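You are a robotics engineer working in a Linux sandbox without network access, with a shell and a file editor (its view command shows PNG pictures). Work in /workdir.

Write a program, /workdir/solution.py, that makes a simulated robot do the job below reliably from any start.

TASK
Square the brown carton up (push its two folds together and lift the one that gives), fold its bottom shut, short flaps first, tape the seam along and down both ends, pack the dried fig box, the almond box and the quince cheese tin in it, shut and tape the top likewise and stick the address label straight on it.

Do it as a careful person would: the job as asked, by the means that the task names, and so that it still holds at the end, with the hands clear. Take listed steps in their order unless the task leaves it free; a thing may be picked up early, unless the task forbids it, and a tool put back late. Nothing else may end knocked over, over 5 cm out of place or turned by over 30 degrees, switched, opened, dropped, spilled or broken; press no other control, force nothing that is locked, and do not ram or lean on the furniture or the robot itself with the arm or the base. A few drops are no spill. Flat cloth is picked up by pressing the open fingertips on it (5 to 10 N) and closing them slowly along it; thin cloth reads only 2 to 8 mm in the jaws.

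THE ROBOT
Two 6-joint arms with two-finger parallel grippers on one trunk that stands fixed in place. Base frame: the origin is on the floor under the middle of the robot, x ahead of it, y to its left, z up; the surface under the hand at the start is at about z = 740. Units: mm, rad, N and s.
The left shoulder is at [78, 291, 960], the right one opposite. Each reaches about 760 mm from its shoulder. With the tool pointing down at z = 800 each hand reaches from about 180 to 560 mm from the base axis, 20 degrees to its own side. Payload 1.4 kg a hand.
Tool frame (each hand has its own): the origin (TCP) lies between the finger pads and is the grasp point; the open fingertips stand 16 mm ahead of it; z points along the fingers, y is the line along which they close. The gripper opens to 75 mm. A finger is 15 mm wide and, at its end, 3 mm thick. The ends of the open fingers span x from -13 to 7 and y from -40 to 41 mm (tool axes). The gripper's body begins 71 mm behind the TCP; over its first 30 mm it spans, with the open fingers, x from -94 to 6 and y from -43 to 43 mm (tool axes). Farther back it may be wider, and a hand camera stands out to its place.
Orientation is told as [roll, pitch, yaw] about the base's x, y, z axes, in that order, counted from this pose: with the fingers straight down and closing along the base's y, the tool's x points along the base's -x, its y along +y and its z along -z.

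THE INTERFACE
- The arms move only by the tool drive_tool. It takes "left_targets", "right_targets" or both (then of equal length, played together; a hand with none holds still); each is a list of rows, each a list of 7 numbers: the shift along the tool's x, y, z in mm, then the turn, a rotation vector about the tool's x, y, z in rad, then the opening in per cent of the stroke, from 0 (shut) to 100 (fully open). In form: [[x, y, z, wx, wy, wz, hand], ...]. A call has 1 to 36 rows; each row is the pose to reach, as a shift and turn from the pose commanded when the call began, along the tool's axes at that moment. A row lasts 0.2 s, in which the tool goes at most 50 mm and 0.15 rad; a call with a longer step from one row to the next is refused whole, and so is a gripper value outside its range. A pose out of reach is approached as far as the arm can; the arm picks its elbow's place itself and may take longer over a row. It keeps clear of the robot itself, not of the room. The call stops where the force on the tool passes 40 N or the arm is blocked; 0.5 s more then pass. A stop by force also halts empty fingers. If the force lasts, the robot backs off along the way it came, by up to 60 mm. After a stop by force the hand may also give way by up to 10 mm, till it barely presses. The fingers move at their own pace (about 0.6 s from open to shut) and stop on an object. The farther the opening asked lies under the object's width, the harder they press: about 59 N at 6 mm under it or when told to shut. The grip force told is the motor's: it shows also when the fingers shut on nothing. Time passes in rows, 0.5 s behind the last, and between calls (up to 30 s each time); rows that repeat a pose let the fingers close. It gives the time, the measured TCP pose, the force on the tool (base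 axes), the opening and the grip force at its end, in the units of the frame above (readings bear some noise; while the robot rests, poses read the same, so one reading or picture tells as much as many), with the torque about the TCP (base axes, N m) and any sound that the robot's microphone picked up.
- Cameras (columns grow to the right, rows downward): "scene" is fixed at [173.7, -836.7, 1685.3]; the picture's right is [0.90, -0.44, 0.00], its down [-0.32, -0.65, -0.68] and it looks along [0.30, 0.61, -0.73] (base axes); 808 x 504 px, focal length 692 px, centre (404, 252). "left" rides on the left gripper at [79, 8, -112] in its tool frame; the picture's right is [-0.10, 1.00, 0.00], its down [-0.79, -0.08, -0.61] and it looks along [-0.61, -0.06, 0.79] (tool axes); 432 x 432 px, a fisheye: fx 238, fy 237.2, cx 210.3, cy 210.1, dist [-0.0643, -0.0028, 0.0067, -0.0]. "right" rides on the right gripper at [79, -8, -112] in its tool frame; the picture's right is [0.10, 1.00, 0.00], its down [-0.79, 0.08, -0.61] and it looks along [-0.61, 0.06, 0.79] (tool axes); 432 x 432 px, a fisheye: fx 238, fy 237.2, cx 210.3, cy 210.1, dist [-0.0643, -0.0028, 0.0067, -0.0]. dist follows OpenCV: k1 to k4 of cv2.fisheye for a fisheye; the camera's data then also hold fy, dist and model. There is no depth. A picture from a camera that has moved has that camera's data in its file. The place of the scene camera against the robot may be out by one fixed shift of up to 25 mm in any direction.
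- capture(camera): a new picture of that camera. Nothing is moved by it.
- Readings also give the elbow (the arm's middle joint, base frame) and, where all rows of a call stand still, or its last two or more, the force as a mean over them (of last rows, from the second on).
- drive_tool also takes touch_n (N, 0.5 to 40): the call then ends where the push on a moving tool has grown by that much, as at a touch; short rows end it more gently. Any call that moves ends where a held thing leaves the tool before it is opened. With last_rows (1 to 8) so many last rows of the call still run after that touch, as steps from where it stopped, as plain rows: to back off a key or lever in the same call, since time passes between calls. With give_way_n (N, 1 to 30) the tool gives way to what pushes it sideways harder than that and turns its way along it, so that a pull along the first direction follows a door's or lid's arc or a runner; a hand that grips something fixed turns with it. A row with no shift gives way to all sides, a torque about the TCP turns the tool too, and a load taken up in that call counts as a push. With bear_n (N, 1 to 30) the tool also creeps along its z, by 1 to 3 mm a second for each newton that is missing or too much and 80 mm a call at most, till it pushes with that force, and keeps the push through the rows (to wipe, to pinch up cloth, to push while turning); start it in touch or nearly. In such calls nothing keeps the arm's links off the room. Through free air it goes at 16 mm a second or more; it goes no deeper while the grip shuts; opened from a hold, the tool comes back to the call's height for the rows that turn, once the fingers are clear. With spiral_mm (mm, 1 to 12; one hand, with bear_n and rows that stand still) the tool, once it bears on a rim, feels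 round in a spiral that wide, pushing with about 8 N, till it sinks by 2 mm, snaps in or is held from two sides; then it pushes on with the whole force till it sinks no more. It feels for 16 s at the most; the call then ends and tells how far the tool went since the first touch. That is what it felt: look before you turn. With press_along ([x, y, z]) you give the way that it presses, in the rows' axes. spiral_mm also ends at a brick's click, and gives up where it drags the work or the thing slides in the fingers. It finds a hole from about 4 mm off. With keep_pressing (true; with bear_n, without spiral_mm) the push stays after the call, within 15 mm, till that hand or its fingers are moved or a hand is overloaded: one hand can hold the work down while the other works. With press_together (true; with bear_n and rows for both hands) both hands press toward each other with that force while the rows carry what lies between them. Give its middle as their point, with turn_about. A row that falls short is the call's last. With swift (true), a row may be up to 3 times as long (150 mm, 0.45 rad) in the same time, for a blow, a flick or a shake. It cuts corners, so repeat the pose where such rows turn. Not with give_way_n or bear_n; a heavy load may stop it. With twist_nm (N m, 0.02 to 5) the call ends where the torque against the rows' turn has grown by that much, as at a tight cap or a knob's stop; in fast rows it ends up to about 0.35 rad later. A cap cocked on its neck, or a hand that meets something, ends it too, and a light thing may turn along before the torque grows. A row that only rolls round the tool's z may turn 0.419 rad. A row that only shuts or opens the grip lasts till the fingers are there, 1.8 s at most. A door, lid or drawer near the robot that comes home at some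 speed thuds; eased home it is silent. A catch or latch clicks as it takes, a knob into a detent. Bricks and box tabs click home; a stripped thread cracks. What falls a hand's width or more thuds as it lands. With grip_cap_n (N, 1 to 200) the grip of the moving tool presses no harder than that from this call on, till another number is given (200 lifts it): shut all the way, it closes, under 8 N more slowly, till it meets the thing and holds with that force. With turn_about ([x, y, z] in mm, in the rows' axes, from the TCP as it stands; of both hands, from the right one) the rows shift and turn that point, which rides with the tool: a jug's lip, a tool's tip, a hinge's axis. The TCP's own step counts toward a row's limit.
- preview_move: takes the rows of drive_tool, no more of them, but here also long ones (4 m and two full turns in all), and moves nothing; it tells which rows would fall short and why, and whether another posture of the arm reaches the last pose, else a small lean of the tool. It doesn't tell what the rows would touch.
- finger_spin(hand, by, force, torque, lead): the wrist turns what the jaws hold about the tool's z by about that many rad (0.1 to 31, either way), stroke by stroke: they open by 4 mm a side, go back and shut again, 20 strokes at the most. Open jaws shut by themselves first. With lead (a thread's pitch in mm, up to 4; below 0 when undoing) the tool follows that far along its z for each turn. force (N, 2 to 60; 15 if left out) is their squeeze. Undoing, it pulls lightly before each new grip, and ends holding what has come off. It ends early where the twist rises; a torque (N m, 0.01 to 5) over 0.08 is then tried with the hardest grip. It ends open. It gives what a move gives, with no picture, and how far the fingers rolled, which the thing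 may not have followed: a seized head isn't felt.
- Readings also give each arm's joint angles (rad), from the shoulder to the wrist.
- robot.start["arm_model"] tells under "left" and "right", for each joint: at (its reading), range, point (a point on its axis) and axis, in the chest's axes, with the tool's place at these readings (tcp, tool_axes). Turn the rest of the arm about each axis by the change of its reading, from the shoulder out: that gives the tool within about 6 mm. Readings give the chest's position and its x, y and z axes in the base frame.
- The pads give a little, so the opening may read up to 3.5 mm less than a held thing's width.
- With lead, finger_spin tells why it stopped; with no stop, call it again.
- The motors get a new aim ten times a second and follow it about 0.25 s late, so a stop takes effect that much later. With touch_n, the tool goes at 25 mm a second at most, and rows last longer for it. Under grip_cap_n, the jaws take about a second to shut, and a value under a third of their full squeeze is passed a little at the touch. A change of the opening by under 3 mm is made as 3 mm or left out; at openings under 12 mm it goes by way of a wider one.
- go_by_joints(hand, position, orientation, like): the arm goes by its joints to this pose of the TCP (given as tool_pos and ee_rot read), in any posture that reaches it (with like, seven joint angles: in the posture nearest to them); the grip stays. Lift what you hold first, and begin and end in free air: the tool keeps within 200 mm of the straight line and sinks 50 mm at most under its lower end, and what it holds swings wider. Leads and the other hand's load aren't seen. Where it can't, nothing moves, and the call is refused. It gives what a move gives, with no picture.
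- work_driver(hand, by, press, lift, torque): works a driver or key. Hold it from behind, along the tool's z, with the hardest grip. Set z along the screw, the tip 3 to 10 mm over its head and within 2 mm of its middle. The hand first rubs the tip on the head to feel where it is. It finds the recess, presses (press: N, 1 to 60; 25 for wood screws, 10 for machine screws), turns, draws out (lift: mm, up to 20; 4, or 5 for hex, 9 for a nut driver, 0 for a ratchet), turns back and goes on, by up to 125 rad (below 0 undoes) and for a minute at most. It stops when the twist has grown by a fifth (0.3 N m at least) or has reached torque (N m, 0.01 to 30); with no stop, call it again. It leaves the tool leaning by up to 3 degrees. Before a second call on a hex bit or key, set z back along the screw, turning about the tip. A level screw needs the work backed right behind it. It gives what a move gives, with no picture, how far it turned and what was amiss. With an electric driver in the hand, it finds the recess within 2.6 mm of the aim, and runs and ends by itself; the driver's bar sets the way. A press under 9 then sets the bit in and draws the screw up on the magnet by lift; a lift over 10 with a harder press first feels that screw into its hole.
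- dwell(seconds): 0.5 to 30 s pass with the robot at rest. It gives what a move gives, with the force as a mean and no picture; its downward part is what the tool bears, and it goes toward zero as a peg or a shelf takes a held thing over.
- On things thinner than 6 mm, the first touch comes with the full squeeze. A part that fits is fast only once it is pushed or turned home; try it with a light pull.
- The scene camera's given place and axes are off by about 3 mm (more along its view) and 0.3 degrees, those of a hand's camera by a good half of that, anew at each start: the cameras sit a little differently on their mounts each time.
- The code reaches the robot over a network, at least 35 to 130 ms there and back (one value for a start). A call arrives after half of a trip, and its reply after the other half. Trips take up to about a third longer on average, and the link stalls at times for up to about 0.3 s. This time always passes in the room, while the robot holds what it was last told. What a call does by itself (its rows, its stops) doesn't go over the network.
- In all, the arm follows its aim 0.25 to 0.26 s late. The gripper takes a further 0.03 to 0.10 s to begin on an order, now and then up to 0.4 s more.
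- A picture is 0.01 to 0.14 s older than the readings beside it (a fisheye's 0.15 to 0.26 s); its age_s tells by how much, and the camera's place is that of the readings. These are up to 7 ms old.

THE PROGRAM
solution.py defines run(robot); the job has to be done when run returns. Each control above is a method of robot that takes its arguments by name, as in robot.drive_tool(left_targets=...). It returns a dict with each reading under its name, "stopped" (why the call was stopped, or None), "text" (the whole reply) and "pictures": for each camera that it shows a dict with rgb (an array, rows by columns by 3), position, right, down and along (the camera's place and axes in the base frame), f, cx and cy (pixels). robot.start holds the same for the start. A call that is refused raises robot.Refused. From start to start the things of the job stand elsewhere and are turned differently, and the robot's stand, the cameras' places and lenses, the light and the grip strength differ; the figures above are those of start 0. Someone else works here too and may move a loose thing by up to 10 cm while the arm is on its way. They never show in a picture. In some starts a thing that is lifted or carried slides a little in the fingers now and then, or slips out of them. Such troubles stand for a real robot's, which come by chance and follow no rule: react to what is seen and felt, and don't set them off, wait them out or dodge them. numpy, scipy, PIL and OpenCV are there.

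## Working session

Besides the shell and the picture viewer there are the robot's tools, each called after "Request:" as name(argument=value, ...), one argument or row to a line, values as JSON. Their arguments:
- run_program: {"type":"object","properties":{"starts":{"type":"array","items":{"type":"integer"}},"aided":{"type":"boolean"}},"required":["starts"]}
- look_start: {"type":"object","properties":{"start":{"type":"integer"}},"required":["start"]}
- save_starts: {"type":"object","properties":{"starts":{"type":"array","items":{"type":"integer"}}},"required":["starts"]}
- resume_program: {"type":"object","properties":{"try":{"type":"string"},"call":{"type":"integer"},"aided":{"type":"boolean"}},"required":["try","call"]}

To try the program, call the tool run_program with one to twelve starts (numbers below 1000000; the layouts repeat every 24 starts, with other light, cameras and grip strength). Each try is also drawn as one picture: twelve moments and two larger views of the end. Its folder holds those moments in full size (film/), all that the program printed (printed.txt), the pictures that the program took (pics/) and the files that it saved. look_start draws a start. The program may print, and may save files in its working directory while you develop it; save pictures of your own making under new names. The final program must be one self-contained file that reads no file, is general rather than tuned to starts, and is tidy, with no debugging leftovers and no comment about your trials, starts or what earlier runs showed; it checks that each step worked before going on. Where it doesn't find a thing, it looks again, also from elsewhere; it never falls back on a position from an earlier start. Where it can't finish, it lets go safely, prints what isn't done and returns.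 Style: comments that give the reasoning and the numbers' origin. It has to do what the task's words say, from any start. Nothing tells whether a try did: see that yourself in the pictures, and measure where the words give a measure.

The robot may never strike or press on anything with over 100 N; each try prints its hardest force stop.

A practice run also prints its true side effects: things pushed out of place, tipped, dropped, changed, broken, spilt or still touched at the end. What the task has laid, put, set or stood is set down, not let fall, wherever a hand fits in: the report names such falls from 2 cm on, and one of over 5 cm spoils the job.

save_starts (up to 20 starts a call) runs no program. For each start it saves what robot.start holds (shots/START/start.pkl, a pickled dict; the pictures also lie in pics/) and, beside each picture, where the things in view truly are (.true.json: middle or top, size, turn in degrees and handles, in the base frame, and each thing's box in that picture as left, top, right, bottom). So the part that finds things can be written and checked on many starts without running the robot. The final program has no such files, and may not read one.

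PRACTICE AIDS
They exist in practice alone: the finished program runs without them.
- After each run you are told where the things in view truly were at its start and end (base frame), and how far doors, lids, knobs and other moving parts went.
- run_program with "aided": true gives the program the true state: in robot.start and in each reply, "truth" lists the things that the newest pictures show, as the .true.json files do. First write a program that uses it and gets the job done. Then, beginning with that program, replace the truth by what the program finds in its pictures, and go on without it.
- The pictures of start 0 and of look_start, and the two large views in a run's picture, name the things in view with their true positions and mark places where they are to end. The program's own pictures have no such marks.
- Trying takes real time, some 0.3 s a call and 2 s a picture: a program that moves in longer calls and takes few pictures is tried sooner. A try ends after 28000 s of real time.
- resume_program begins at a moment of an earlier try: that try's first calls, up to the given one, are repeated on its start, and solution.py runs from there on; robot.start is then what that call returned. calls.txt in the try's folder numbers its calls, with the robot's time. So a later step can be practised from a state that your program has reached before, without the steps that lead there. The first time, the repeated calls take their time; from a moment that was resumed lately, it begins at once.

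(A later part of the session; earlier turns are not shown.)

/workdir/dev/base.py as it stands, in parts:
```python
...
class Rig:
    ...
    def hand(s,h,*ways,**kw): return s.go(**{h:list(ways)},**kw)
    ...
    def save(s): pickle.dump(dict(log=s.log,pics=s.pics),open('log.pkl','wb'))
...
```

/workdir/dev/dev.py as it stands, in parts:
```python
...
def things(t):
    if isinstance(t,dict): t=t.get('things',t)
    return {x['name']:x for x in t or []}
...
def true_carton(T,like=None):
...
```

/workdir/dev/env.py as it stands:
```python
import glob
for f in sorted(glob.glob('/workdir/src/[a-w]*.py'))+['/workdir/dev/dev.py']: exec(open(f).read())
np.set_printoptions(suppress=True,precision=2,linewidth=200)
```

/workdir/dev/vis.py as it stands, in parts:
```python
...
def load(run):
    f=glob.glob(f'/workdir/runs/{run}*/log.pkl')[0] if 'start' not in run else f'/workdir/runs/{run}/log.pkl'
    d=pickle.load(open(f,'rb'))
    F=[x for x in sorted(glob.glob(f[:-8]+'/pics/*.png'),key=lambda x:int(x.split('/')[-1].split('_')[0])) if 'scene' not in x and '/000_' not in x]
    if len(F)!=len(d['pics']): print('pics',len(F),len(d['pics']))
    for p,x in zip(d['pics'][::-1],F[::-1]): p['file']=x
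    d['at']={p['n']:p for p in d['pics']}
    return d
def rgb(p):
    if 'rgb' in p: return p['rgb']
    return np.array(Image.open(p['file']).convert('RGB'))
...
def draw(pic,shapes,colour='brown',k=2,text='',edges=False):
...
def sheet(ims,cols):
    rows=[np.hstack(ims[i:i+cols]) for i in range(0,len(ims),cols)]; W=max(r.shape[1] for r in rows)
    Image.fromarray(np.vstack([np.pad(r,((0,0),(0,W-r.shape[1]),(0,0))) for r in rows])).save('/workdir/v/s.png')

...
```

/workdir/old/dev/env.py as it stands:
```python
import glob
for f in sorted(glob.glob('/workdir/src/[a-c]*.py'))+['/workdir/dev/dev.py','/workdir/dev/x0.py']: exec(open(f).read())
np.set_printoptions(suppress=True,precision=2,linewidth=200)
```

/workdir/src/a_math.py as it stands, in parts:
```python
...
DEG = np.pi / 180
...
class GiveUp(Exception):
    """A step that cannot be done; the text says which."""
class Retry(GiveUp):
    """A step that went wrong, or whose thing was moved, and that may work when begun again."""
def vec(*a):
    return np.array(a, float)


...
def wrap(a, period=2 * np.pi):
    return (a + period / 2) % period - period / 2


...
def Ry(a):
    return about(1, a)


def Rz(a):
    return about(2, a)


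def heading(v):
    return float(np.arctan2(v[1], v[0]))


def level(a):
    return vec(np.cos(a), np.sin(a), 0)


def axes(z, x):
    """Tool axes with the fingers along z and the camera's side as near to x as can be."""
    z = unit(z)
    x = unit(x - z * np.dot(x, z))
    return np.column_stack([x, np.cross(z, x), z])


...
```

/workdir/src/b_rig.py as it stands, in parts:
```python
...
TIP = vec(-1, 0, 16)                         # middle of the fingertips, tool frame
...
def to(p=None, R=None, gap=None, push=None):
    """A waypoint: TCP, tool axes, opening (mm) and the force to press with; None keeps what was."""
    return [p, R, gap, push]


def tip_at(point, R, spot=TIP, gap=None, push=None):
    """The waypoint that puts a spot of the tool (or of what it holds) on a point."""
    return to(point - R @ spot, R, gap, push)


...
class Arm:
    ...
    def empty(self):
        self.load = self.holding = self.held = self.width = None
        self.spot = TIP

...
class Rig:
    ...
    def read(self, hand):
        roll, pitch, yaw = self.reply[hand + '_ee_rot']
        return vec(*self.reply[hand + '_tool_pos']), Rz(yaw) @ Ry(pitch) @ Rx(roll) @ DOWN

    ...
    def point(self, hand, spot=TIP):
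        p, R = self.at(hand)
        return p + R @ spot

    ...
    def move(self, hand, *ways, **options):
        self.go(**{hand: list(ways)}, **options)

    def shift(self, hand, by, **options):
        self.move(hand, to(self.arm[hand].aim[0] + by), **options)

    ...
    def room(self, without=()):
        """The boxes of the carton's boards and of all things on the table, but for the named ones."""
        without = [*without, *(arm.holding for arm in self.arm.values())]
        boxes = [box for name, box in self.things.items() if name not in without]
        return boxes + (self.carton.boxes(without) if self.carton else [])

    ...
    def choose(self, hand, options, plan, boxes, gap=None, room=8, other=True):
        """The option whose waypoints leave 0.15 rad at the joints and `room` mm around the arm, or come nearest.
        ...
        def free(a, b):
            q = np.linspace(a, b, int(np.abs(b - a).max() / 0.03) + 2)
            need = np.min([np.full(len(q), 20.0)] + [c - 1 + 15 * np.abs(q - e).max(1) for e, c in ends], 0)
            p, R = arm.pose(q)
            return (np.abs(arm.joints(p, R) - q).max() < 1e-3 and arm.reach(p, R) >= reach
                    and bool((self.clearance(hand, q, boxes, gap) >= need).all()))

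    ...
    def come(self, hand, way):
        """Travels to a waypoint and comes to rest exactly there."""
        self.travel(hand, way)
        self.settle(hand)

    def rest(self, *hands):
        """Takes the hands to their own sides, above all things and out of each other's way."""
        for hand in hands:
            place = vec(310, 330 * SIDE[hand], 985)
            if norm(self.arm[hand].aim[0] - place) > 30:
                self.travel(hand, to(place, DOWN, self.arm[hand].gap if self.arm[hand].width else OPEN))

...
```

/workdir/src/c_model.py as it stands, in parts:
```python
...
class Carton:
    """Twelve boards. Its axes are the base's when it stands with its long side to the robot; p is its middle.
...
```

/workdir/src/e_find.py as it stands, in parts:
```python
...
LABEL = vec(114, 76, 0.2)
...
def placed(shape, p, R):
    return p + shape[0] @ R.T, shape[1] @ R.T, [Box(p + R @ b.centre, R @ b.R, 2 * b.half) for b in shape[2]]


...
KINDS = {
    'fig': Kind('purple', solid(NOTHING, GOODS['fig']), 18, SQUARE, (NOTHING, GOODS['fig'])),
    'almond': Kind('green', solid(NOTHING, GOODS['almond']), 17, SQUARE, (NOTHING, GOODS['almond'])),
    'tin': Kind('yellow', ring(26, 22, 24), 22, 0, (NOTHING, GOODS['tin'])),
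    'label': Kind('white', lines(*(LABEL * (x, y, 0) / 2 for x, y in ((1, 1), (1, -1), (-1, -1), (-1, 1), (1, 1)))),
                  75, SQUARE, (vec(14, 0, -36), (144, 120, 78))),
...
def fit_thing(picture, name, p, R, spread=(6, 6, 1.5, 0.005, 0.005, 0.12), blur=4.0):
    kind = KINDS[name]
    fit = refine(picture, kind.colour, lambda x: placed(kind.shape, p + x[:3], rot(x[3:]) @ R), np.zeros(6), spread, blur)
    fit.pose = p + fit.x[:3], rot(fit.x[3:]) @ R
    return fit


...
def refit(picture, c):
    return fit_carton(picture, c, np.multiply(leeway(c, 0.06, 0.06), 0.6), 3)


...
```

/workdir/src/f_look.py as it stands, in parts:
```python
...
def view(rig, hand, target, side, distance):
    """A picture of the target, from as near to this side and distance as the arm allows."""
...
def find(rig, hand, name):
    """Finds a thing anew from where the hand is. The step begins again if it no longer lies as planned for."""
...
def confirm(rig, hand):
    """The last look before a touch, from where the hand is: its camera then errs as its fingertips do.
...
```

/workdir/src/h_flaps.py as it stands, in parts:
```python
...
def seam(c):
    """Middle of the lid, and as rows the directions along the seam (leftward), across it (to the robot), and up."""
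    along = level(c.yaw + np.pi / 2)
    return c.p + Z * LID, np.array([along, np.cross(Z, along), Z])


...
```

```bash
cd /workdir && dev/L 073_start9 'mark packed' 165 | grep -v "choose . 1.00" | sed -E 's/ m[0-9]+ s[0-9.]+ \| err/ e/; s/ e \[.*//; s/c=.*\| (l|r) miss/\1 miss/' | awk '/^ \[#/ && !/NO FIT|@/ && seen++%3 {next} {print}' | head -90
```

```text
== mark packed call 531 t=1086 cpu 52
crease right right t=1086 #531
 [#535 r] c=[461 -106 798] yaw 5.5 skew 93 UP n2 l-1 f-1 r-0
 => right 45 (true 46)
overbend right right t=1133 #553
 [#557 r] c=[459 -105 797] yaw 5.8 skew 93 UP n1 l1 f-3 r46
 => right 91 (true 91)
crease left left t=1188 #570
 [#575 l] c=[460 -106 796] yaw 5.9 skew 93 UP n0 l-0 f-2 r91
 => left 52 (true 52)
overbend left left t=1235 #593
 choose l 0.77 (12d -40)
 [#597 l] c=[461 -106 797] yaw 5.8 skew 92 UP n1 l52 f-3 r92
 => left 96 (true 96)
== mark tshort call 609 t=1292 cpu 63
bend_long far t=1292 #609
 choose l 0.98 (1 75d 85 75d)
 [#613 l] c=[461 -108 797] yaw 3.8 skew 92 UP n0 l95 f-3 r92
 => far 41 (true 41)
crease right near t=1355 #629
 [#634 r] c=[463 -105 795] yaw 4.1 skew 92 UP n0 l96 f41 r92
 => near 45 (true 46)
== mark tlong call 652 t=1403 cpu 69
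tape ([460 -112] 5d) t=1403 #652
 take right gun ([-80 -28 -6] R) t=1403 #652
 [#657] gun@[432 -611]18 err [0. -2.7 -0.4] -0.2
 hold_shut t=1428 #662
 [#665 l] c=[461 -108 797] yaw 3.8 skew 93 UP n47 l96 f41 r93
 lay_tape t=1441 #671
 choose r 0.94 (79d)
 hold_beside (([444 164 934] R . [0 1 -5]) ([442 195 922] R . [0 0 0]) ([443 182 867] R . [0 -4 0]) ([442 208 867] R . [0 0 0])) t=1490 #690
 choose l 0.98 (15 -16d -20d 0d)
 >> #709 t=1531 heard : snap
put right gun@[432 -611]18 t=1533 #710
taped t=1552 #718
 [#721 r] NO FIT | true c=[460 -106 797] yaw 4.2 skew 93 UP n90 l96 f90 r91
== mark ttape call 730 t=1575 cpu 75
stick_label t=1575 #730
 [#741] label@[593 298]0 err [0.3 0.2 1.1] 0.4
 choose l 0.67 (20d 0d -1)
 .2376 #746 l miss [1. -1.6 2.2] [0 0 0] w30 rel [123.2 392.3 21.1]
 .2377 #748 l miss [2.5 -2. 5.1] [0 -1 0] w0 rel [124.6 391.8 24. ]
 .2378 #750 l miss [-0.2 -1.9 -1.4] [0 0 0] w0 rel [116.9 392.4 37.5]
 .2379 #752 l miss [-1.4 -1.2 0.9] [0 0 0] w0 rel [70.9 396.2 119.8]
 choose r 0.91 (0d 0d -180d 1)
 [#759 r] c=[463 -103 796] yaw 4.1 skew 93 UP n90 l90 f90 r90
 .2384 #761 l miss [1.8 -0.5 0.3] [0 0 0] w0 rel [35.5 39.5 70.4]
 .2393 #766 r miss [-1.8 -1.9 1.7] [0 0 0] w45 rel [31.5 -35.7 55.8]
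 .2394 #768 l miss [2.1 -0.3 -0.2] [0 0 0] w10 rel [35.7 39.5 69.8]
 .2395 #770 l miss [1.9 -0. -5.5] [1 1 0] w10 rel [35.8 100.8 80.6]
 .2399 #773 r miss [-1.8 0.4 1.8] [0 0 0] w45 rel [31.6 -48.5 55.9]
 .2399 #775 r miss [-2.3 0.7 1.9] [0 0 0] w45 rel [31.1 -13.2 56. ]
 .2399 #777 r miss [-1.7 0.1 2.1] [0 0 0] w45 rel [31.9 6.2 56.2]
 .2399 #779 r miss [-2.4 -1. 2.3] [-1 0 0] w45 rel [31.1 25.1 56.4]
 .2399 #781 r miss [-3. -1.1 2.4] [-1 0 0] w45 rel [30.6 48.1 56.4]
 .2401 #783 r miss [-3.1 0.9 -5.9] [-1 1 0] w45 rel [30.6 50.1 90.2]
== mark label call 786 t=1678 cpu 79
return_gun gun@[630 -362]24 t=1678 #786
 take right gun ([-95 -28 -6] R) t=1678 #786
 [#790] gun@[431 -612]17 err [-1. -2.7 -0.7] 0.4
 put right gun@[630 -362]24 t=1691 #793
 [#801] gun@[630 -364]23 err [0.3 -4.6 0.1] 0.2
== mark done call 802 t=1704 cpu 80
END t=1704 calls 802 cpu 80
```

```bash
cd /workdir; sed -n 1,42p src/e_find.py | cut -c1-200; ls runs/073_start9/pics | tail -8; sed -n 1,45p dev/vis.py | grep -n "^def" 
```

```text
# ---------------------------------------------------------------- finding things

GOODS = {'fig': vec(100, 52, 36), 'almond': vec(85, 50, 34), 'tin': vec(52, 52, 44)}
LABEL = vec(114, 76, 0.2)


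def ring(radius, height, count=36):
    out = Rz(np.arange(count) * 2 * np.pi / count)
    return out[..., 0] * radius + Z * height, out[..., 1] * radius * 2 * np.pi / count, []


def lines(*corners):
    """The edge points of a run of straight lines."""
    legs = [(a, b, int(norm(b - a) / 7)) for a, b in zip(corners, corners[1:])]
    return (np.vstack([a + np.outer((np.arange(n) + 0.5) / n, b - a) for a, b, n in legs]),
            np.vstack([np.tile((b - a) / n, (n, 1)) for a, b, n in legs]), [])


def solid(centre, size):
    return box_shape([Box(centre, np.eye(3), size)])


def joined(*shapes):
    points, tangents, solids = zip(*shapes)
    return np.vstack(points), np.vstack(tangents), sum(solids, [])


def placed(shape, p, R):
    return p + shape[0] @ R.T, shape[1] @ R.T, [Box(p + R @ b.centre, R @ b.R, 2 * b.half) for b in shape[2]]


class Kind:
    """A thing's colour and outline in its own frame, the height of that frame as it stands, and the room it takes."""

    def __init__(self, colour, shape, height, turn, room):
        self.colour, self.shape, self.height, self.turn, self.room = colour, shape, TABLE + height, turn, room


# Sizes as measured in the pictures. `turn` is how far each way a thing has to be turned to try all its poses. The
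# label's x points from its free end into the feeder; the gun's frame lies in its hub, with x to its front and z up.
843_right.json
843_right.png
847_right.json
847_right.png
853_right.json
853_right.png
858_right.json
858_right.png
5:def load(run):
13:def rgb(p):
16:def picture(p,arms=None):
25:def alltruth(d):
29:def draw(pic,shapes,colour='brown',k=2,text='',edges=False):
41:def sheet(ims,cols):
45:def clear_of(balls, boxes): return min([float((b.distance(balls[0]) - balls[1]).min()) for b in boxes], default=1e3)
```

```bash
cd /workdir && python3 - <<'E'
exec(open('/workdir/dev/vis.py').read())
d=load('073_start9'); ns=[n for n in d['at'] if 718<n<790]; print(ns)
ims=[cv2.resize(rgb(d['at'][n]),None,fx=1,fy=1) for n in (721,725,730,755,759,786) if n in d['at']]
ims=[rgb(d['at'][n]) for n in ns[-6:]]
from PIL import Image
Image.fromarray(np.vstack([np.hstack(ims[:3]),np.hstack(ims[3:])])).save('v/s.png'); print(ns[-6:])
E
sed -n 42,56p src/e_find.py | cut -c1-220
```

```text
[721, 725, 730, 734, 740, 741, 758, 759, 786]
[734, 740, 741, 758, 759, 786]
# label's x points from its free end into the feeder; the gun's frame lies in its hub, with x to its front and z up.
KINDS = {
    'fig': Kind('purple', solid(NOTHING, GOODS['fig']), 18, SQUARE, (NOTHING, GOODS['fig'])),
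    'almond': Kind('green', solid(NOTHING, GOODS['almond']), 17, SQUARE, (NOTHING, GOODS['almond'])),
    'tin': Kind('yellow', ring(26, 22, 24), 22, 0, (NOTHING, GOODS['tin'])),
    'label': Kind('white', lines(*(LABEL * (x, y, 0) / 2 for x, y in ((1, 1), (1, -1), (-1, -1), (-1, 1), (1, 1)))),
                  75, SQUARE, (vec(14, 0, -36), (144, 120, 78))),
    'gun': Kind('red', joined(ring(37.5, 25), solid(vec(-125, -27, 0), (127, 21, 24))), 29, np.pi,
                (vec(-36.5, -10.5, 0), (310, 130, 58))),
    'leaflet': Kind('white', lines(vec(45, 210, 90), vec(0, 210, 0), vec(0, -210, 0), vec(45, -210, 90)), 1, 0.7,
                    (vec(97, 0, 132), (194, 420, 266))),
}


class Thing(Box):
```

View /workdir/v/s.png

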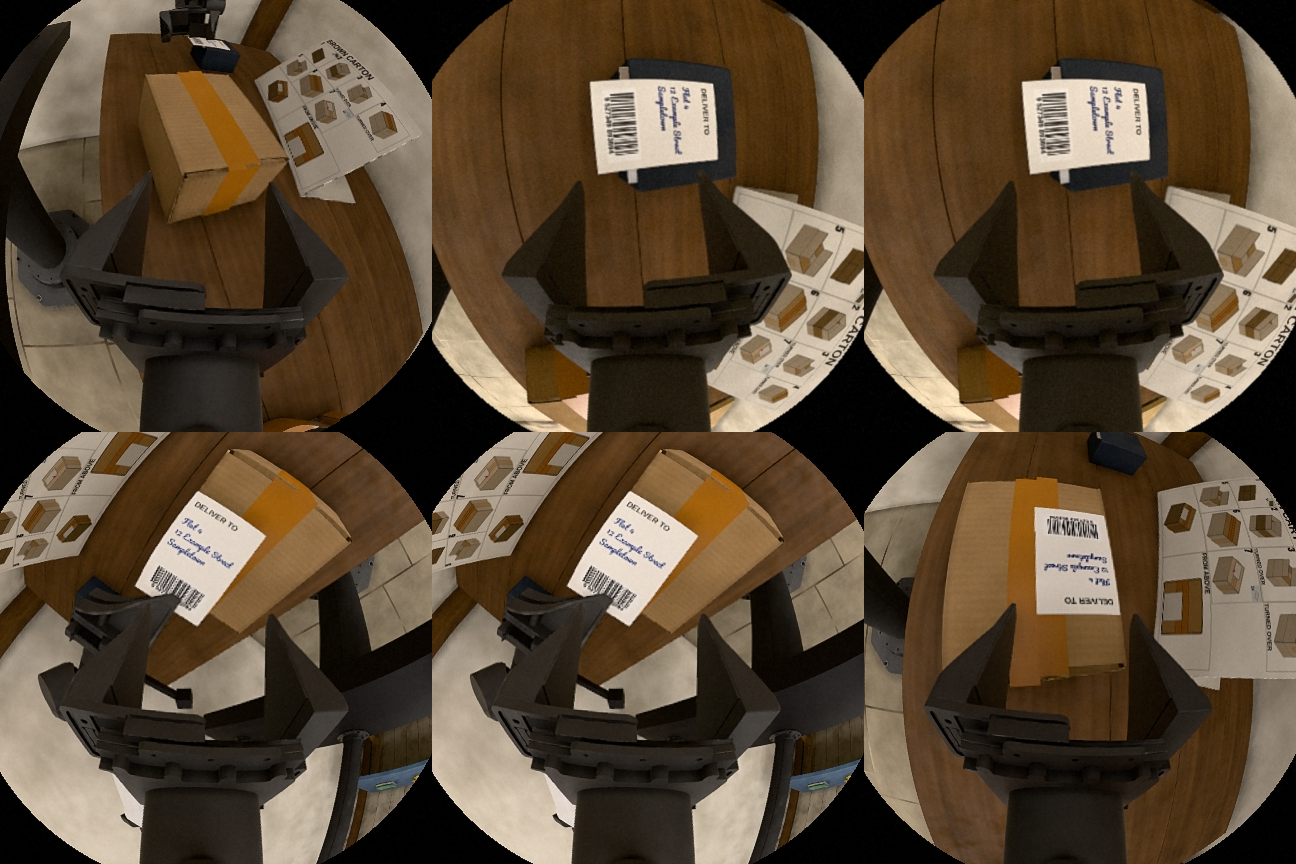

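```bash
cd /workdir && sed -n '/^def view/,$p' src/f_look.py; sed -n '/^def locate/,/^def [a-z]/p' src/e_find.py | head -48; sed -n '/^def refine/,/"""$/p' src/d_eye.py | head -8
```

```text
def view(rig, hand, target, side, distance):
    """A picture of the target, from as near to this side and distance as the arm allows."""
    # The fingers fill the lower half of the picture, so the target is put 20 degrees above its middle.
    arm, sight = rig.arm[hand], vec(-np.sin(18 * DEG), 0, np.cos(18 * DEG))
    wish = axes(-unit(side), Z + 0.3 * unit(mount(hand) - target) * vec(1, 1, 0))
    gap = arm.gap if arm.width else OPEN

    def plan(a, b, roll, scale):
        ray = wish @ rot(vec(a, b, 0)) @ Rz(roll)
        R = ray @ axes(sight, X).T
        return [to(target - ray[:, 2] * distance * scale - R @ arm.fixing[0], R, gap)]

    options = [(np.hypot(a, b) / 120 + abs(roll) / 900 + abs(scale - 1), a * DEG, b * DEG, roll * DEG, scale)
               for a, b, roll, scale in product(range(-45, 46, 15), range(-45, 46, 15), range(-180, 180, 45), (1, 0.8, 1.2))]
    rig.travel(hand, *plan(*rig.choose(hand, options, plan, rig.room(), gap, room=25)[1]))
    rig.wait(0.5)
    return snap(rig, hand)


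def survey(rig):
    """Calibrates the arms and finds everything. Till then the hands keep above 90 mm and away from the back."""
    rig.things = {'low': Box((600, 0, TABLE), np.eye(3), (900, 1400, 180)), 'back': Box((900, 0, 800), np.eye(3), (520, 1400, 460))}
    rig.travel('left', to(*fk('left', SURVEY[-1])))
    for aside in (0, 0.2, -0.2):
        pictures = []
        for hand in ('right', 'left'):
            for q in SURVEY:
                rig.travel(hand, to(*rig.arm[hand].pose(q + vec(aside, 0, 0, 0, 0, 0)), OPEN))
                rig.wait(0.5)
                pictures.append(snap(rig, hand))
            rig.arm[hand].wood = np.median([picture.table_colour() for picture in pictures[-len(SURVEY):]], 0)
        rig.carton = calibrate_on_carton(rig.arm, pictures)
        for hand in HANDS:
            rig.arm[hand].aim = rig.at(hand)
        if rig.carton:
            break
    else:
        raise GiveUp('the flat carton was not found')
    rig.table = table_top(pictures)
    found = {name: locate([picture for picture in pictures if picture.hand == OWNER[name]], name) for name in KINDS}
    for name in KINDS:
        found[name] = found[name] or locate([picture for picture in pictures if picture.hand != OWNER[name]], name)
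        if not found[name] and name != 'leaflet':
            found[name] = search(rig, OWNER[name], name, vec(480, 300 * SIDE[OWNER[name]], TABLE))
    found['leaflet'] = found['leaflet'] or rig.things['back']
    rig.things = found


def search(rig, hand, name, near):
    """Looks for a thing from above this place, then over the rest of the table."""
    side = SIDE[hand]
    for target in (near, vec(400, 400 * side, TABLE), vec(620, 300 * side, TABLE), vec(480, 0, TABLE)):
        thing = locate([view(rig, hand, target, vec(-0.3, 0, 1), 290)], name)
        if thing:
            return thing
    raise GiveUp(f'the {name} was not found')


def find(rig, hand, name):
    """Finds a thing anew from where the hand is. The step begins again if it no longer lies as planned for."""
    last = rig.things[name]
    thing = locate([snap(rig, hand)], name, last)
    if not thing:
        way = to(*rig.arm[hand].aim, rig.arm[hand].gap)
        thing = search(rig, hand, name, last.p)
    else:
        way = None
    turn = 0 if name == 'tin' else wrap(thing.yaw - last.yaw, 2 * np.pi if name == 'gun' else np.pi)
    rig.things[name] = thing.at(thing.p, last.yaw + turn)
    if norm(thing.p - last.p) > 20 or abs(turn) > 12 * DEG:
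        raise Retry(f'the {name} keeps being moved')
    if way:
        rig.come(hand, way)
    return rig.things[name]


def look(rig, hand):
    """Finds the carton anew. A flap that is seen face on does not show its angle, so bent flaps take two views.

    A lid that was pressed shut is either held by tape or has sprung open again; the first view, from an end, tells.
    """
    c, sightings, flaps = rig.carton, [], sorted(rig.touched - {'lid'})
    states = [c.sealed(), c.sprung()] if 'lid' in rig.touched else [c]
    for side in (vec(-0.45, 0.8 * SIDE[hand], 0.75), vec(-0.7, 0.1 * SIDE[hand], 1), vec(0, SIDE[hand], 0.7)):
        picture = view(rig, hand, c.p + 20 * Z, side, 360)
        fits = [fit for fit in (carton_in(picture, k, flaps) for k in states) if fit]
        fit = max(fits, key=lambda fit: fit.share) if fits else fallen(picture, c)
        if fit:
            rig.carton = fit.carton
            sightings.append((picture, fit.carton.but(flaps=c.flaps)))
        if len(sightings) > bool(flaps):
            break
    if not sightings:
        raise GiveUp('the carton was not found again')
    for wall in flaps:
        rig.carton = rig.carton.bent(wall, swing(sightings, wall))
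    for picture, k in sightings[::-1] if flaps else ():
        rig.carton = refit(picture, k.but(flaps=rig.carton.flaps)).carton
    rig.touched = set()
    return rig.carton


def fallen(picture, c):
    """The carton in a picture if it has tipped over a long side, or None."""
    spread = [6, 6, 2, 0.012, 0.012, 0.04]
    turned = [c.but(R=c.R @ Ry(turn)).levelled() for turn in (SQUARE, -SQUARE, np.pi)]
    fit = max((search_carton(picture, k, 160, 0.6, 12, spread) for k in turned), key=lambda fit: fit.score)
    return fit if fit.matched > 60 and fit.share > 0.65 else None


def confirm(rig, hand):
    """The last look before a touch, from where the hand is: its camera then errs as its fingertips do.

    The step begins again if the carton no longer stands as planned for.
    """
    before, way = rig.carton, to(*rig.arm[hand].aim, rig.arm[hand].gap)
    fit = carton_near(snap(rig, hand), before)
    c = rig.carton = fit.carton if fit else look(rig, hand)
    if norm(c.p - before.p) > 20 or norm(rotvec(c.R @ before.R.T)) > 8 * DEG:
        raise Retry('the carton keeps being moved')
    if not fit:
        rig.come(hand, way)
    return c
def locate(pictures, name, last=None):
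    """The thing where the pictures agree best, or None. last is where it was seen before."""
    kind = KINDS[name]
    known = [(vec(*last.p[:2], kind.height), last.R)] if last else []
    fits = [fit_thing(picture, name, *pose, blur=5) for picture in pictures for pose in known + guesses(picture, name)]
    enough = len(kind.shape[0]) * (0.1 if kind.shape[2] else 0.3)       # a solid hides two thirds of its edges
    fits = [fit for fit in fits if fit.matched > enough and fit.share > (0.5 if last else 0.6)]
    if not fits:
        return None
    agree = lambda a: [b for b in fits if norm(a.pose[0] - b.pose[0]) < 15]
    best = max(max(map(agree, fits), key=lambda group: sum(fit.score for fit in group)), key=lambda fit: fit.score)
    p, yaw = best.pose[0], heading(best.pose[1][:, 0])
    return Thing(name, p, yaw if name == 'gun' else wrap(yaw, np.pi))


def lying_flat(xy, yaw):
def refine(picture, colour, shape, x, spread, blur=4.0, tries=6):
    """Fits the numbers x of shape(x) to the picture's edges; spread is how far each may well be off.

    Returns them with their covariance, the length of edge that was matched, and its share of all that should show.
    """
```

```bash
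cd /workdir && sed -n '/^def fit_thing/,/^def guesses/p' src/e_find.py | head -22; sed -n '/^def snap/,/^def view/p' src/f_look.py | head -26; sed -n '/^class Carton/,$p' src/c_model.py | grep -E "def |taped" | cut -c1-130; sed -n '/^@persistent/,$p' src/g_start.py | sed -n '/^def open_carton/,$p'; head -32 src/a_math.py | cut -c1-140
```

```text
def fit_thing(picture, name, p, R, spread=(6, 6, 1.5, 0.005, 0.005, 0.12), blur=4.0):
    kind = KINDS[name]
    fit = refine(picture, kind.colour, lambda x: placed(kind.shape, p + x[:3], rot(x[3:]) @ R), np.zeros(6), spread, blur)
    fit.pose = p + fit.x[:3], rot(fit.x[3:]) @ R
    return fit


def guesses(picture, name):
def snap(rig, hand, of_held=False):
    """A picture from where the hand is. What the hands hold is masked out, unless the picture is of that."""
    arm, data = rig.arm[hand], rig.robot.capture(camera=hand)['pictures'][hand]
    R = camera_axes(data) @ arm.fixing[1].T
    reading = ik(hand, data['position'] - R @ arm.fixing[0], R)[0] - PLAY * arm.sense
    balls = [(*arm_balls(h, rig.posture(h), rig.opening(h), None if of_held else rig.arm[h].held), rig.arm[h].shift) for h in HANDS]
    return Picture(data, arm, reading, (np.vstack([c + shift for c, _, shift in balls]), np.concatenate([r for _, r, _ in balls])))


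def view(rig, hand, target, side, distance):
    def __init__(self, p, R, skew=SQUARE, flaps=None, taped=()):
        self.p, self.R, self.skew, self.taped = np.array(p, float), R, skew, taped
    def but(self, **change):
    def moved(self, xy, yaw):
    def raised(self, skew):
    def yaw(self):
    def levelled(self):
    def place(self, x, y, z):
    def wall(self, name):
    def on_flap(self, name, angle, radius, lift=0.0, end=UP):
    def panels(self):
                width = FLAP + BOARD * (end in self.taped)       # tape hides the gap between shut flaps
    def boxes(self, without=()):
    def bent(self, name, angle):
    def sealed(self):
        return self.but(flaps={**self.flaps, **{(UP, wall): SQUARE for wall in WALLS}}, taped=tuple({UP, *self.taped}))
    def sprung(self):
        return self.bent('near', 53 * DEG).bent('far', 53 * DEG).but(taped=tuple(set(self.taped) - {UP}))
def standing(xy, yaw, shut_below):
def open_carton(rig):
    """Clears the middle of the table, brings the flat carton there, squares it up and stands it bottom up."""
    home = park_gun(rig)
    place = flat_place(rig)
    swept = [Box(p, Rz(yaw), (2 * RIM + 30, LONG + SHORT + 30, 200)) for p, yaw in sliding_way(rig, place)]
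    fold = Box(vec(*place[0] - (110, 185), TABLE), np.eye(3), (120, 90, 200))       # where the right hand comes down
    for name in sorted(GOODS, key=lambda name: -abs(rig.things[name].p[1])):
        set_aside(rig, name, swept + [WORK_ZONE, fold])
    slide(rig, place, 18)
    square(rig)
    stand_up(rig, *BOTTOM)
    return home
import re
from contextlib import suppress
from copy import copy
from functools import wraps
from itertools import product

import cv2
import numpy as np
from scipy import ndimage
from scipy.optimize import least_squares
from scipy.spatial.transform import Rotation

# ---------------------------------------------------------------- geometry (mm, rad, N; base frame)

X, Y, Z = np.eye(3)
NOTHING = np.zeros(3)
DEG = np.pi / 180
TABLE = 740.0
DOWN = np.diag([-1.0, 1.0, -1.0])       # tool axes with the fingers straight down
HANDS = ('left', 'right')
SIDE = {'left': 1, 'right': -1}
OTHER = {'left': 'right', 'right': 'left'}


class GiveUp(Exception):
    """A step that cannot be done; the text says which."""


class Retry(GiveUp):
    """A step that went wrong, or whose thing was moved, and that may work when begun again."""
```

```bash
cd /workdir && cat > src/l_label.py <<'E'


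# ---------------------------------------------------------------- the label

LABEL_PINCH = vec(-40, 0, 0)      # in its frame: 17 mm into the 23 mm that stand out over the feeder
LAYING_DIP = 14 * DEG             # with its own droop, the label's far end then comes down first


def on_label(pose, dip, swing, camera, back=0.0, above=0.0, gap=None):
    """The fingers lie over and under the label's near end; pose is its middle and the way to its far end."""
    z = Rz(pose[1] + swing) @ vec(np.cos(dip), 0, -np.sin(dip))
    return tip_at(pose[0] + Rz(pose[1]) @ LABEL_PINCH - level(pose[1] + swing) * back + Z * above,
                  axes(z, camera * np.cross(Z, z)), TIP, gap)


def label_place(c):
    """On the far flap, as the leaflet shows, with its long side along the seam and 8 mm from the edge."""
    middle, (along, across, _) = seam(c)
    return middle - across * 31, heading(-along)


def laying(pose, height, swing, camera):
    """The hand comes down in an arc about the label's far end, 97 mm ahead, which touches from a height of 45 mm on."""
    return on_label(pose, LAYING_DIP, swing, camera, np.sqrt(97 ** 2 - min(height, 45) ** 2) - 97, height)


def dab(c, at, height, gap=None, down=0.0):
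    """The right fingertips on the label, this far along it, leaning away from the left hand."""
    along = seam(c)[1][0]
    return tip_at(label_place(c)[0] + along * at + Z * height, axes(-Z + 0.45 * along, along), TIP, gap, -down * Z)


def label_in(picture, p, R, spread):
    """The label's middle and heading in a picture, if it lies about so."""
    fits = [fit_thing(picture, 'label', p + R @ vec(a, b, 0), R, spread, 6) for a, b in product((0, -12, 12), repeat=2)]
    fit = max(fits, key=lambda fit: fit.score)
    return (fit.pose[0], heading(fit.pose[1][:, 0])) if fit.matched > 20 and fit.share > 0.6 else None


def peel_label(rig):
    """Takes the label by its free end and peels it off the feeder, upward and back."""
    arm = rig.arm['left']
    rig.rest('right')
    view(rig, 'left', rig.things['label'].p, vec(-0.4, 0, 1), 200)
    label = find(rig, 'left', 'label')
    pose, place = (label.p, label.yaw), label_place(rig.carton)
    options = [(abs(dip - 15) / 100 + abs(swing) / 100, dip * DEG, swing * DEG, camera)
               for dip, swing, camera in product(range(5, 41, 5), range(-30, 31, 10), (1, -1))]
    plan = lambda dip, *o: [on_label(pose, dip, *o, 45), on_label(pose, dip, *o), on_label(pose, dip, *o, 30, 50),
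                            laying(place, 80, *o), laying(place, 25, *o)]
    arm.spot = TIP
    how = rig.choose('left', options, plan, rig.room(['label']), 30)[1]
    rig.come('left', on_label(pose, *how, 45, 0, 30))
    rig.move('left', on_label(pose, *how), speed=8, hold=1)
    rig.move('left', to(gap=0), hold=4)
    arm.holding, arm.grip, arm.width = 'label', how[1:], LABEL[2]
    rig.move('left', on_label(pose, *how, 5, 20), speed=5, hold=1)
    rig.move('left', on_label(pose, *how, 30, 50), on_label(pose, *how, 50, 100), speed=8, hold=1)
    arm.holding, arm.held = 'label in hand', np.array([(0, 0, z, 40) for z in (40, 85)])


@persistent
def lay_label(rig):
    """The left hand lays the label down, and lets go once the right has pressed its far half on."""
    arm = rig.arm['left']
    if not arm.holding:
        peel_label(rig)
    how, balls = arm.grip, arm.held
    rig.come('left', laying(label_place(rig.carton), 80, *how))
    # Seen together with the carton, the label shows how far to the side and how askew the hand has it.
    arm.held = None
    picture = view(rig, 'right', label_place(rig.carton)[0] + Z * 40, Z - 0.7 * seam(rig.carton)[1][0], 240)
    arm.held = balls
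    c = confirm(rig, 'right')
    (middle, yaw), across = label_place(c), seam(c)[1][1]
    hanging = Rz(yaw) @ Ry(LAYING_DIP + 8 * DEG)
    seen = label_in(picture, rig.point('left') - hanging @ LABEL_PINCH, hanging, (6, 6, 6, 0.1, 0.1, 0.1))
    if not seen:
        arm.empty()
        raise Retry('the label is not in the hand')
    planned = arm.aim[0] + arm.aim[1] @ TIP - level(heading(arm.aim[1][:, 2]) - how[0]) * LABEL_PINCH[0]
    pose = middle - across * ((seen[0] - planned) @ across), yaw - wrap(seen[1] - heading(arm.aim[1][:, 2]) + how[0])
    rig.move('left', *[laying(pose, height, *how) for height in (65, 50, 38, 26, 14)], speed=6, hold=1)
    arm.held = None
    rig.arm['right'].spot = TIP
    rig.come('right', dab(c, -35, 30, 45))
    rig.move('right', dab(c, -35, 0), dab(c, -35, -2, down=8), speed=6, hold=1)
    arm.empty()
    rig.move('left', to(gap=10), hold=3)
    rig.move('left', on_label(pose, LAYING_DIP, *how, 25, 17), on_label(pose, LAYING_DIP, *how, 45, 50), speed=6, hold=1)
    rig.move('right', dab(c, -35, 0), dab(c, -35, 30), speed=10)


@persistent
def press_label(rig):
    """Presses the label on from its far end to its near end, and checks that it lies straight."""
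    c = rig.carton
    rig.rest('left')
    rig.arm['right'].spot = TIP
    rig.come('right', dab(c, -50, 30, 45))
    for at in (-50, -15, 5, 25, 48):
        rig.move('right', dab(c, at, 12), dab(c, at, 0), dab(c, at, -2, down=8), speed=6, hold=1)
        rig.move('right', dab(c, at, 0), dab(c, at, 12), speed=6)
    rig.shift('right', 30 * Z)
    picture = view(rig, 'right', label_place(c)[0], vec(-0.3, -0.6, 1), 240)
    middle, yaw = label_place(refit(picture, c).carton)
    seen = label_in(picture, middle, Rz(yaw), (8, 8, 1.5, 0.01, 0.01, 0.1))
    if not seen or abs(wrap(seen[1] - yaw)) > 5 * DEG:
        raise GiveUp('the label lies askew' if seen else 'the label is not on the carton')


def stick_label(rig):
    lay_label(rig)
    press_label(rig)
E
python3 - <<'E'
exec(open('/workdir/dev/vis.py').read())
d=load('073_start9'); 
for n in (758,786):
    e=d['at'][n]; p=picture(e); c=Carton(**e['prior']); f=refit(p,c); c=f.carton; middle,yaw=label_place(c); T=things(e['truth']); t=T['address label']; tc=true_carton(T,c)
    if n==758:
        P,R=e['at']['left']; hanging=Rz(yaw)@Ry(LAYING_DIP+8*DEG); p0=P+R@TIP-hanging@LABEL_PINCH; a=(p0,hanging,(6,6,6,.1,.1,.1))
    else: a=(middle,Rz(yaw),(8,8,1.5,.01,.01,.1))
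    ft=fit_thing(p,'label',*a,6); s=label_in(p,*a); S=seam(c)[1]
    print(n,'prior',S@(a[0]-seam(c)[0]),'seen',S@(s[0]-seam(c)[0]),(s[1]-yaw)/DEG,'true',seam(tc)[1]@(vec(*t['centre'])-seam(tc)[0]),t['yaw']+90-label_place(tc)[1]/DEG,ft.matched,ft.share,ft.x)
E
```

```text
Traceback (most recent call last):
  File "<stdin>", line 9, in <module>
TypeError: 'NoneType' object is not subscriptable
```

```bash
cd /workdir && sed -n '/^def refine/,/^def /p' src/d_eye.py | sed -n 5,48p; sed -n 13,40p dev/vis.py | cut -c1-210
```

```text
    """
    x, spread, rng = np.array(x, float), np.asarray(spread, float), np.random.default_rng(0)
    moved = np.zeros(len(x))
    for blurs, count in ((np.geomspace(blur, 0.9, 7), tries), ((1.2, 0.9, 0.7, 0.7), 1)):
        points, tangents, solids = shape(x + moved * spread)
        seen = visible(picture, colour, points, tangents, solids)
        uv, normal, weight = picture.trace(points[seen], tangents[seen])
        slope = np.stack([picture.project(shape(x + (moved + e) * spread)[0][seen]) - uv
                          for e in np.eye(len(x)) * 0.01], -1) * 100
        pull = np.einsum('ni,nik->nk', normal, slope)
        # The boards' double edges can be mistaken for each other, so several nearby guesses are followed down.
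        stiffness = np.maximum(np.sqrt((pull ** 2 * weight[:, None]).sum(0) / max(weight.sum(), 1)), 1e-9)
        steps = rng.normal(size=(count, len(x))) * np.minimum(0.6, blur / 2 / stiffness) * (np.arange(count) > 0)[:, None]
        for width in blurs:
            across, miss = picture.misses(colour, uv + np.einsum('nik,ck->cni', slope, steps), normal)
            match = weight * np.exp(-miss / (2 * width ** 2))
            trust = match / (8 * width ** 2)              # neighbouring points do not err independently
            normals = np.einsum('cn,nj,nk->cjk', trust, pull, pull, optimize=True) + np.eye(len(x))
            steps = steps + np.linalg.solve(normals, ((trust * across) @ pull - moved - steps)[..., None])[..., 0]
        best = np.argmax(match.sum(1) / 8 - ((moved + steps) ** 2).sum(1) / 2)
        moved = moved + steps[best]
    matched = float(weight @ (miss[best] < 1.5))
    return Fit(x + moved * spread, np.linalg.inv(normals[best]) * np.outer(spread, spread), matched,
               matched / max(weight.sum(), 1))


class Fit:
    def __init__(self, x, covariance, matched, share):
        self.x, self.covariance, self.matched, self.share = x, covariance, matched, share
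        self.score = matched * (1 - 0.3 / max(share, 1e-3))      # three edge points in ten match by chance
def rgb(p):
    if 'rgb' in p: return p['rgb']
    return np.array(Image.open(p['file']).convert('RGB'))
def picture(p,arms=None):
    h=p['cam']; a=arms[h] if arms else Arm(h)
    if 'rgb' not in p:
        a.__dict__.update(p['arm']); pic=Picture(dict(p['data'],rgb=rgb(p)),a,p['reading'],(np.zeros((1,3)),np.zeros(1))); pic.free=np.unpackbits(p['free']).reshape(432,432)>0; return pic
    B=[]
    for k in HANDS:
        c,r=arm_balls(k,p['q'][k],p['gap'][k]); B.append((c+p['at'][k][0]-fk(k,p['q'][k])[0],r))
    a.shift=p['at'][h][0]-fk(h,p['q'][h])[0]; P,R=p['at'][h]; a.fixing=(p['position']-P)@R,R.T@camera_axes(p)
    return Picture(p,a,p['q'][h],(np.vstack([b[0] for b in B]),np.concatenate([b[1] for b in B])))
def alltruth(d):
    T={}
    for p in ([d['start']] if 'start' in d else [])+d['pics'][:14]: T.update(things(p['truth']))
    return T
def draw(pic,shapes,colour='brown',k=2,text='',edges=False):
    im=cv2.resize(pic.data['rgb'],None,fx=k,fy=k,interpolation=cv2.INTER_CUBIC)
    f=cv2.resize(pic.free.astype(np.uint8),None,fx=k,fy=k,interpolation=0); im[(f==0),2]=np.clip(im[(f==0),2].astype(int)+50,0,255)
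    px=lambda u:(int((u[0]+.5)*k),int((u[1]+.5)*k))
    if edges:
        for u in pic.edges(colour)[0][1:]: im[min(px(u)[1],432*k-1),min(px(u)[0],432*k-1)]=(0,255,255)
    for s in shapes:
        col=colour
        if isinstance(s[0],str): col,s=s
        P,T,S=s; v=visible(pic,col,P,T,S); uv,n,w=pic.trace(P[v],T[v]); m=pic.misses(col,uv,n)[1]
        for u,mm in zip(uv,m): cv2.circle(im,px(u),1,(0,255,0) if mm<1.5 else (255,0,0),-1)
    cv2.putText(im,text,(4,18),0,.6,(255,255,0),2); return im
```

```bash
cd /workdir && cat > dev/lb.py <<'E'
exec(open('/workdir/dev/vis.py').read())
d=load('073_start9'); ims=[]
for n in (758,786):
    e=d['at'][n]; p=picture(e); c=Carton(**e['prior']); f=refit(p,c); c=f.carton; middle,yaw=label_place(c); T=things(e['truth']); t=T['address label']; tc=true_carton(T,c)
    if n==758:
        p.free=p.free|(cv2.dilate(p.free.astype(np.uint8),np.ones((61,61)))>0)&(np.arange(432)[:,None]<170)
        P,R=e['at']['left']; hanging=Rz(yaw)@Ry(LAYING_DIP+8*DEG); p0=P+R@TIP-hanging@LABEL_PINCH; a=(p0,hanging,(6,6,6,.1,.1,.1))
    else: a=(middle,Rz(yaw),(8,8,1.5,.01,.01,.1))
    ft=fit_thing(p,'label',*a,6); s=label_in(p,*a); S=seam(c)[1]
    print(n,'prior',S@(a[0]-seam(c)[0]),'seen',s and (S@(s[0]-seam(c)[0]),(s[1]-yaw)/DEG),'true',seam(tc)[1]@(vec(*t['centre'])-seam(tc)[0]),t['yaw']+90-label_place(tc)[1]/DEG,ft.matched,ft.share,ft.x)
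    ims.append(draw(p,[placed(KINDS['label'].shape,*ft.pose)],'white',1,edges=True))
sheet(ims,2)
E
python3 dev/lb.py
```

```text
758 prior [ -8.94 -28.66  65.68] seen (array([ -6.83, -32.78,  63.36]), 0.46884366243773734) true [ -4.44 -32.48  57.46] 0.785212411152628 38.0 0.926829268292683 [ 3.96  2.4  -2.32 -0.01  0.02  0.02]
786 prior [ -0. -31.   0.] seen (array([  1.4 , -37.74,   1.49]), 0.4529985119252318) true [  1.96 -37.97   0.48] 0.7650228561312957 51.95605343954455 1.0 [ 6.64  2.    1.4   0.   -0.    0.01]
```

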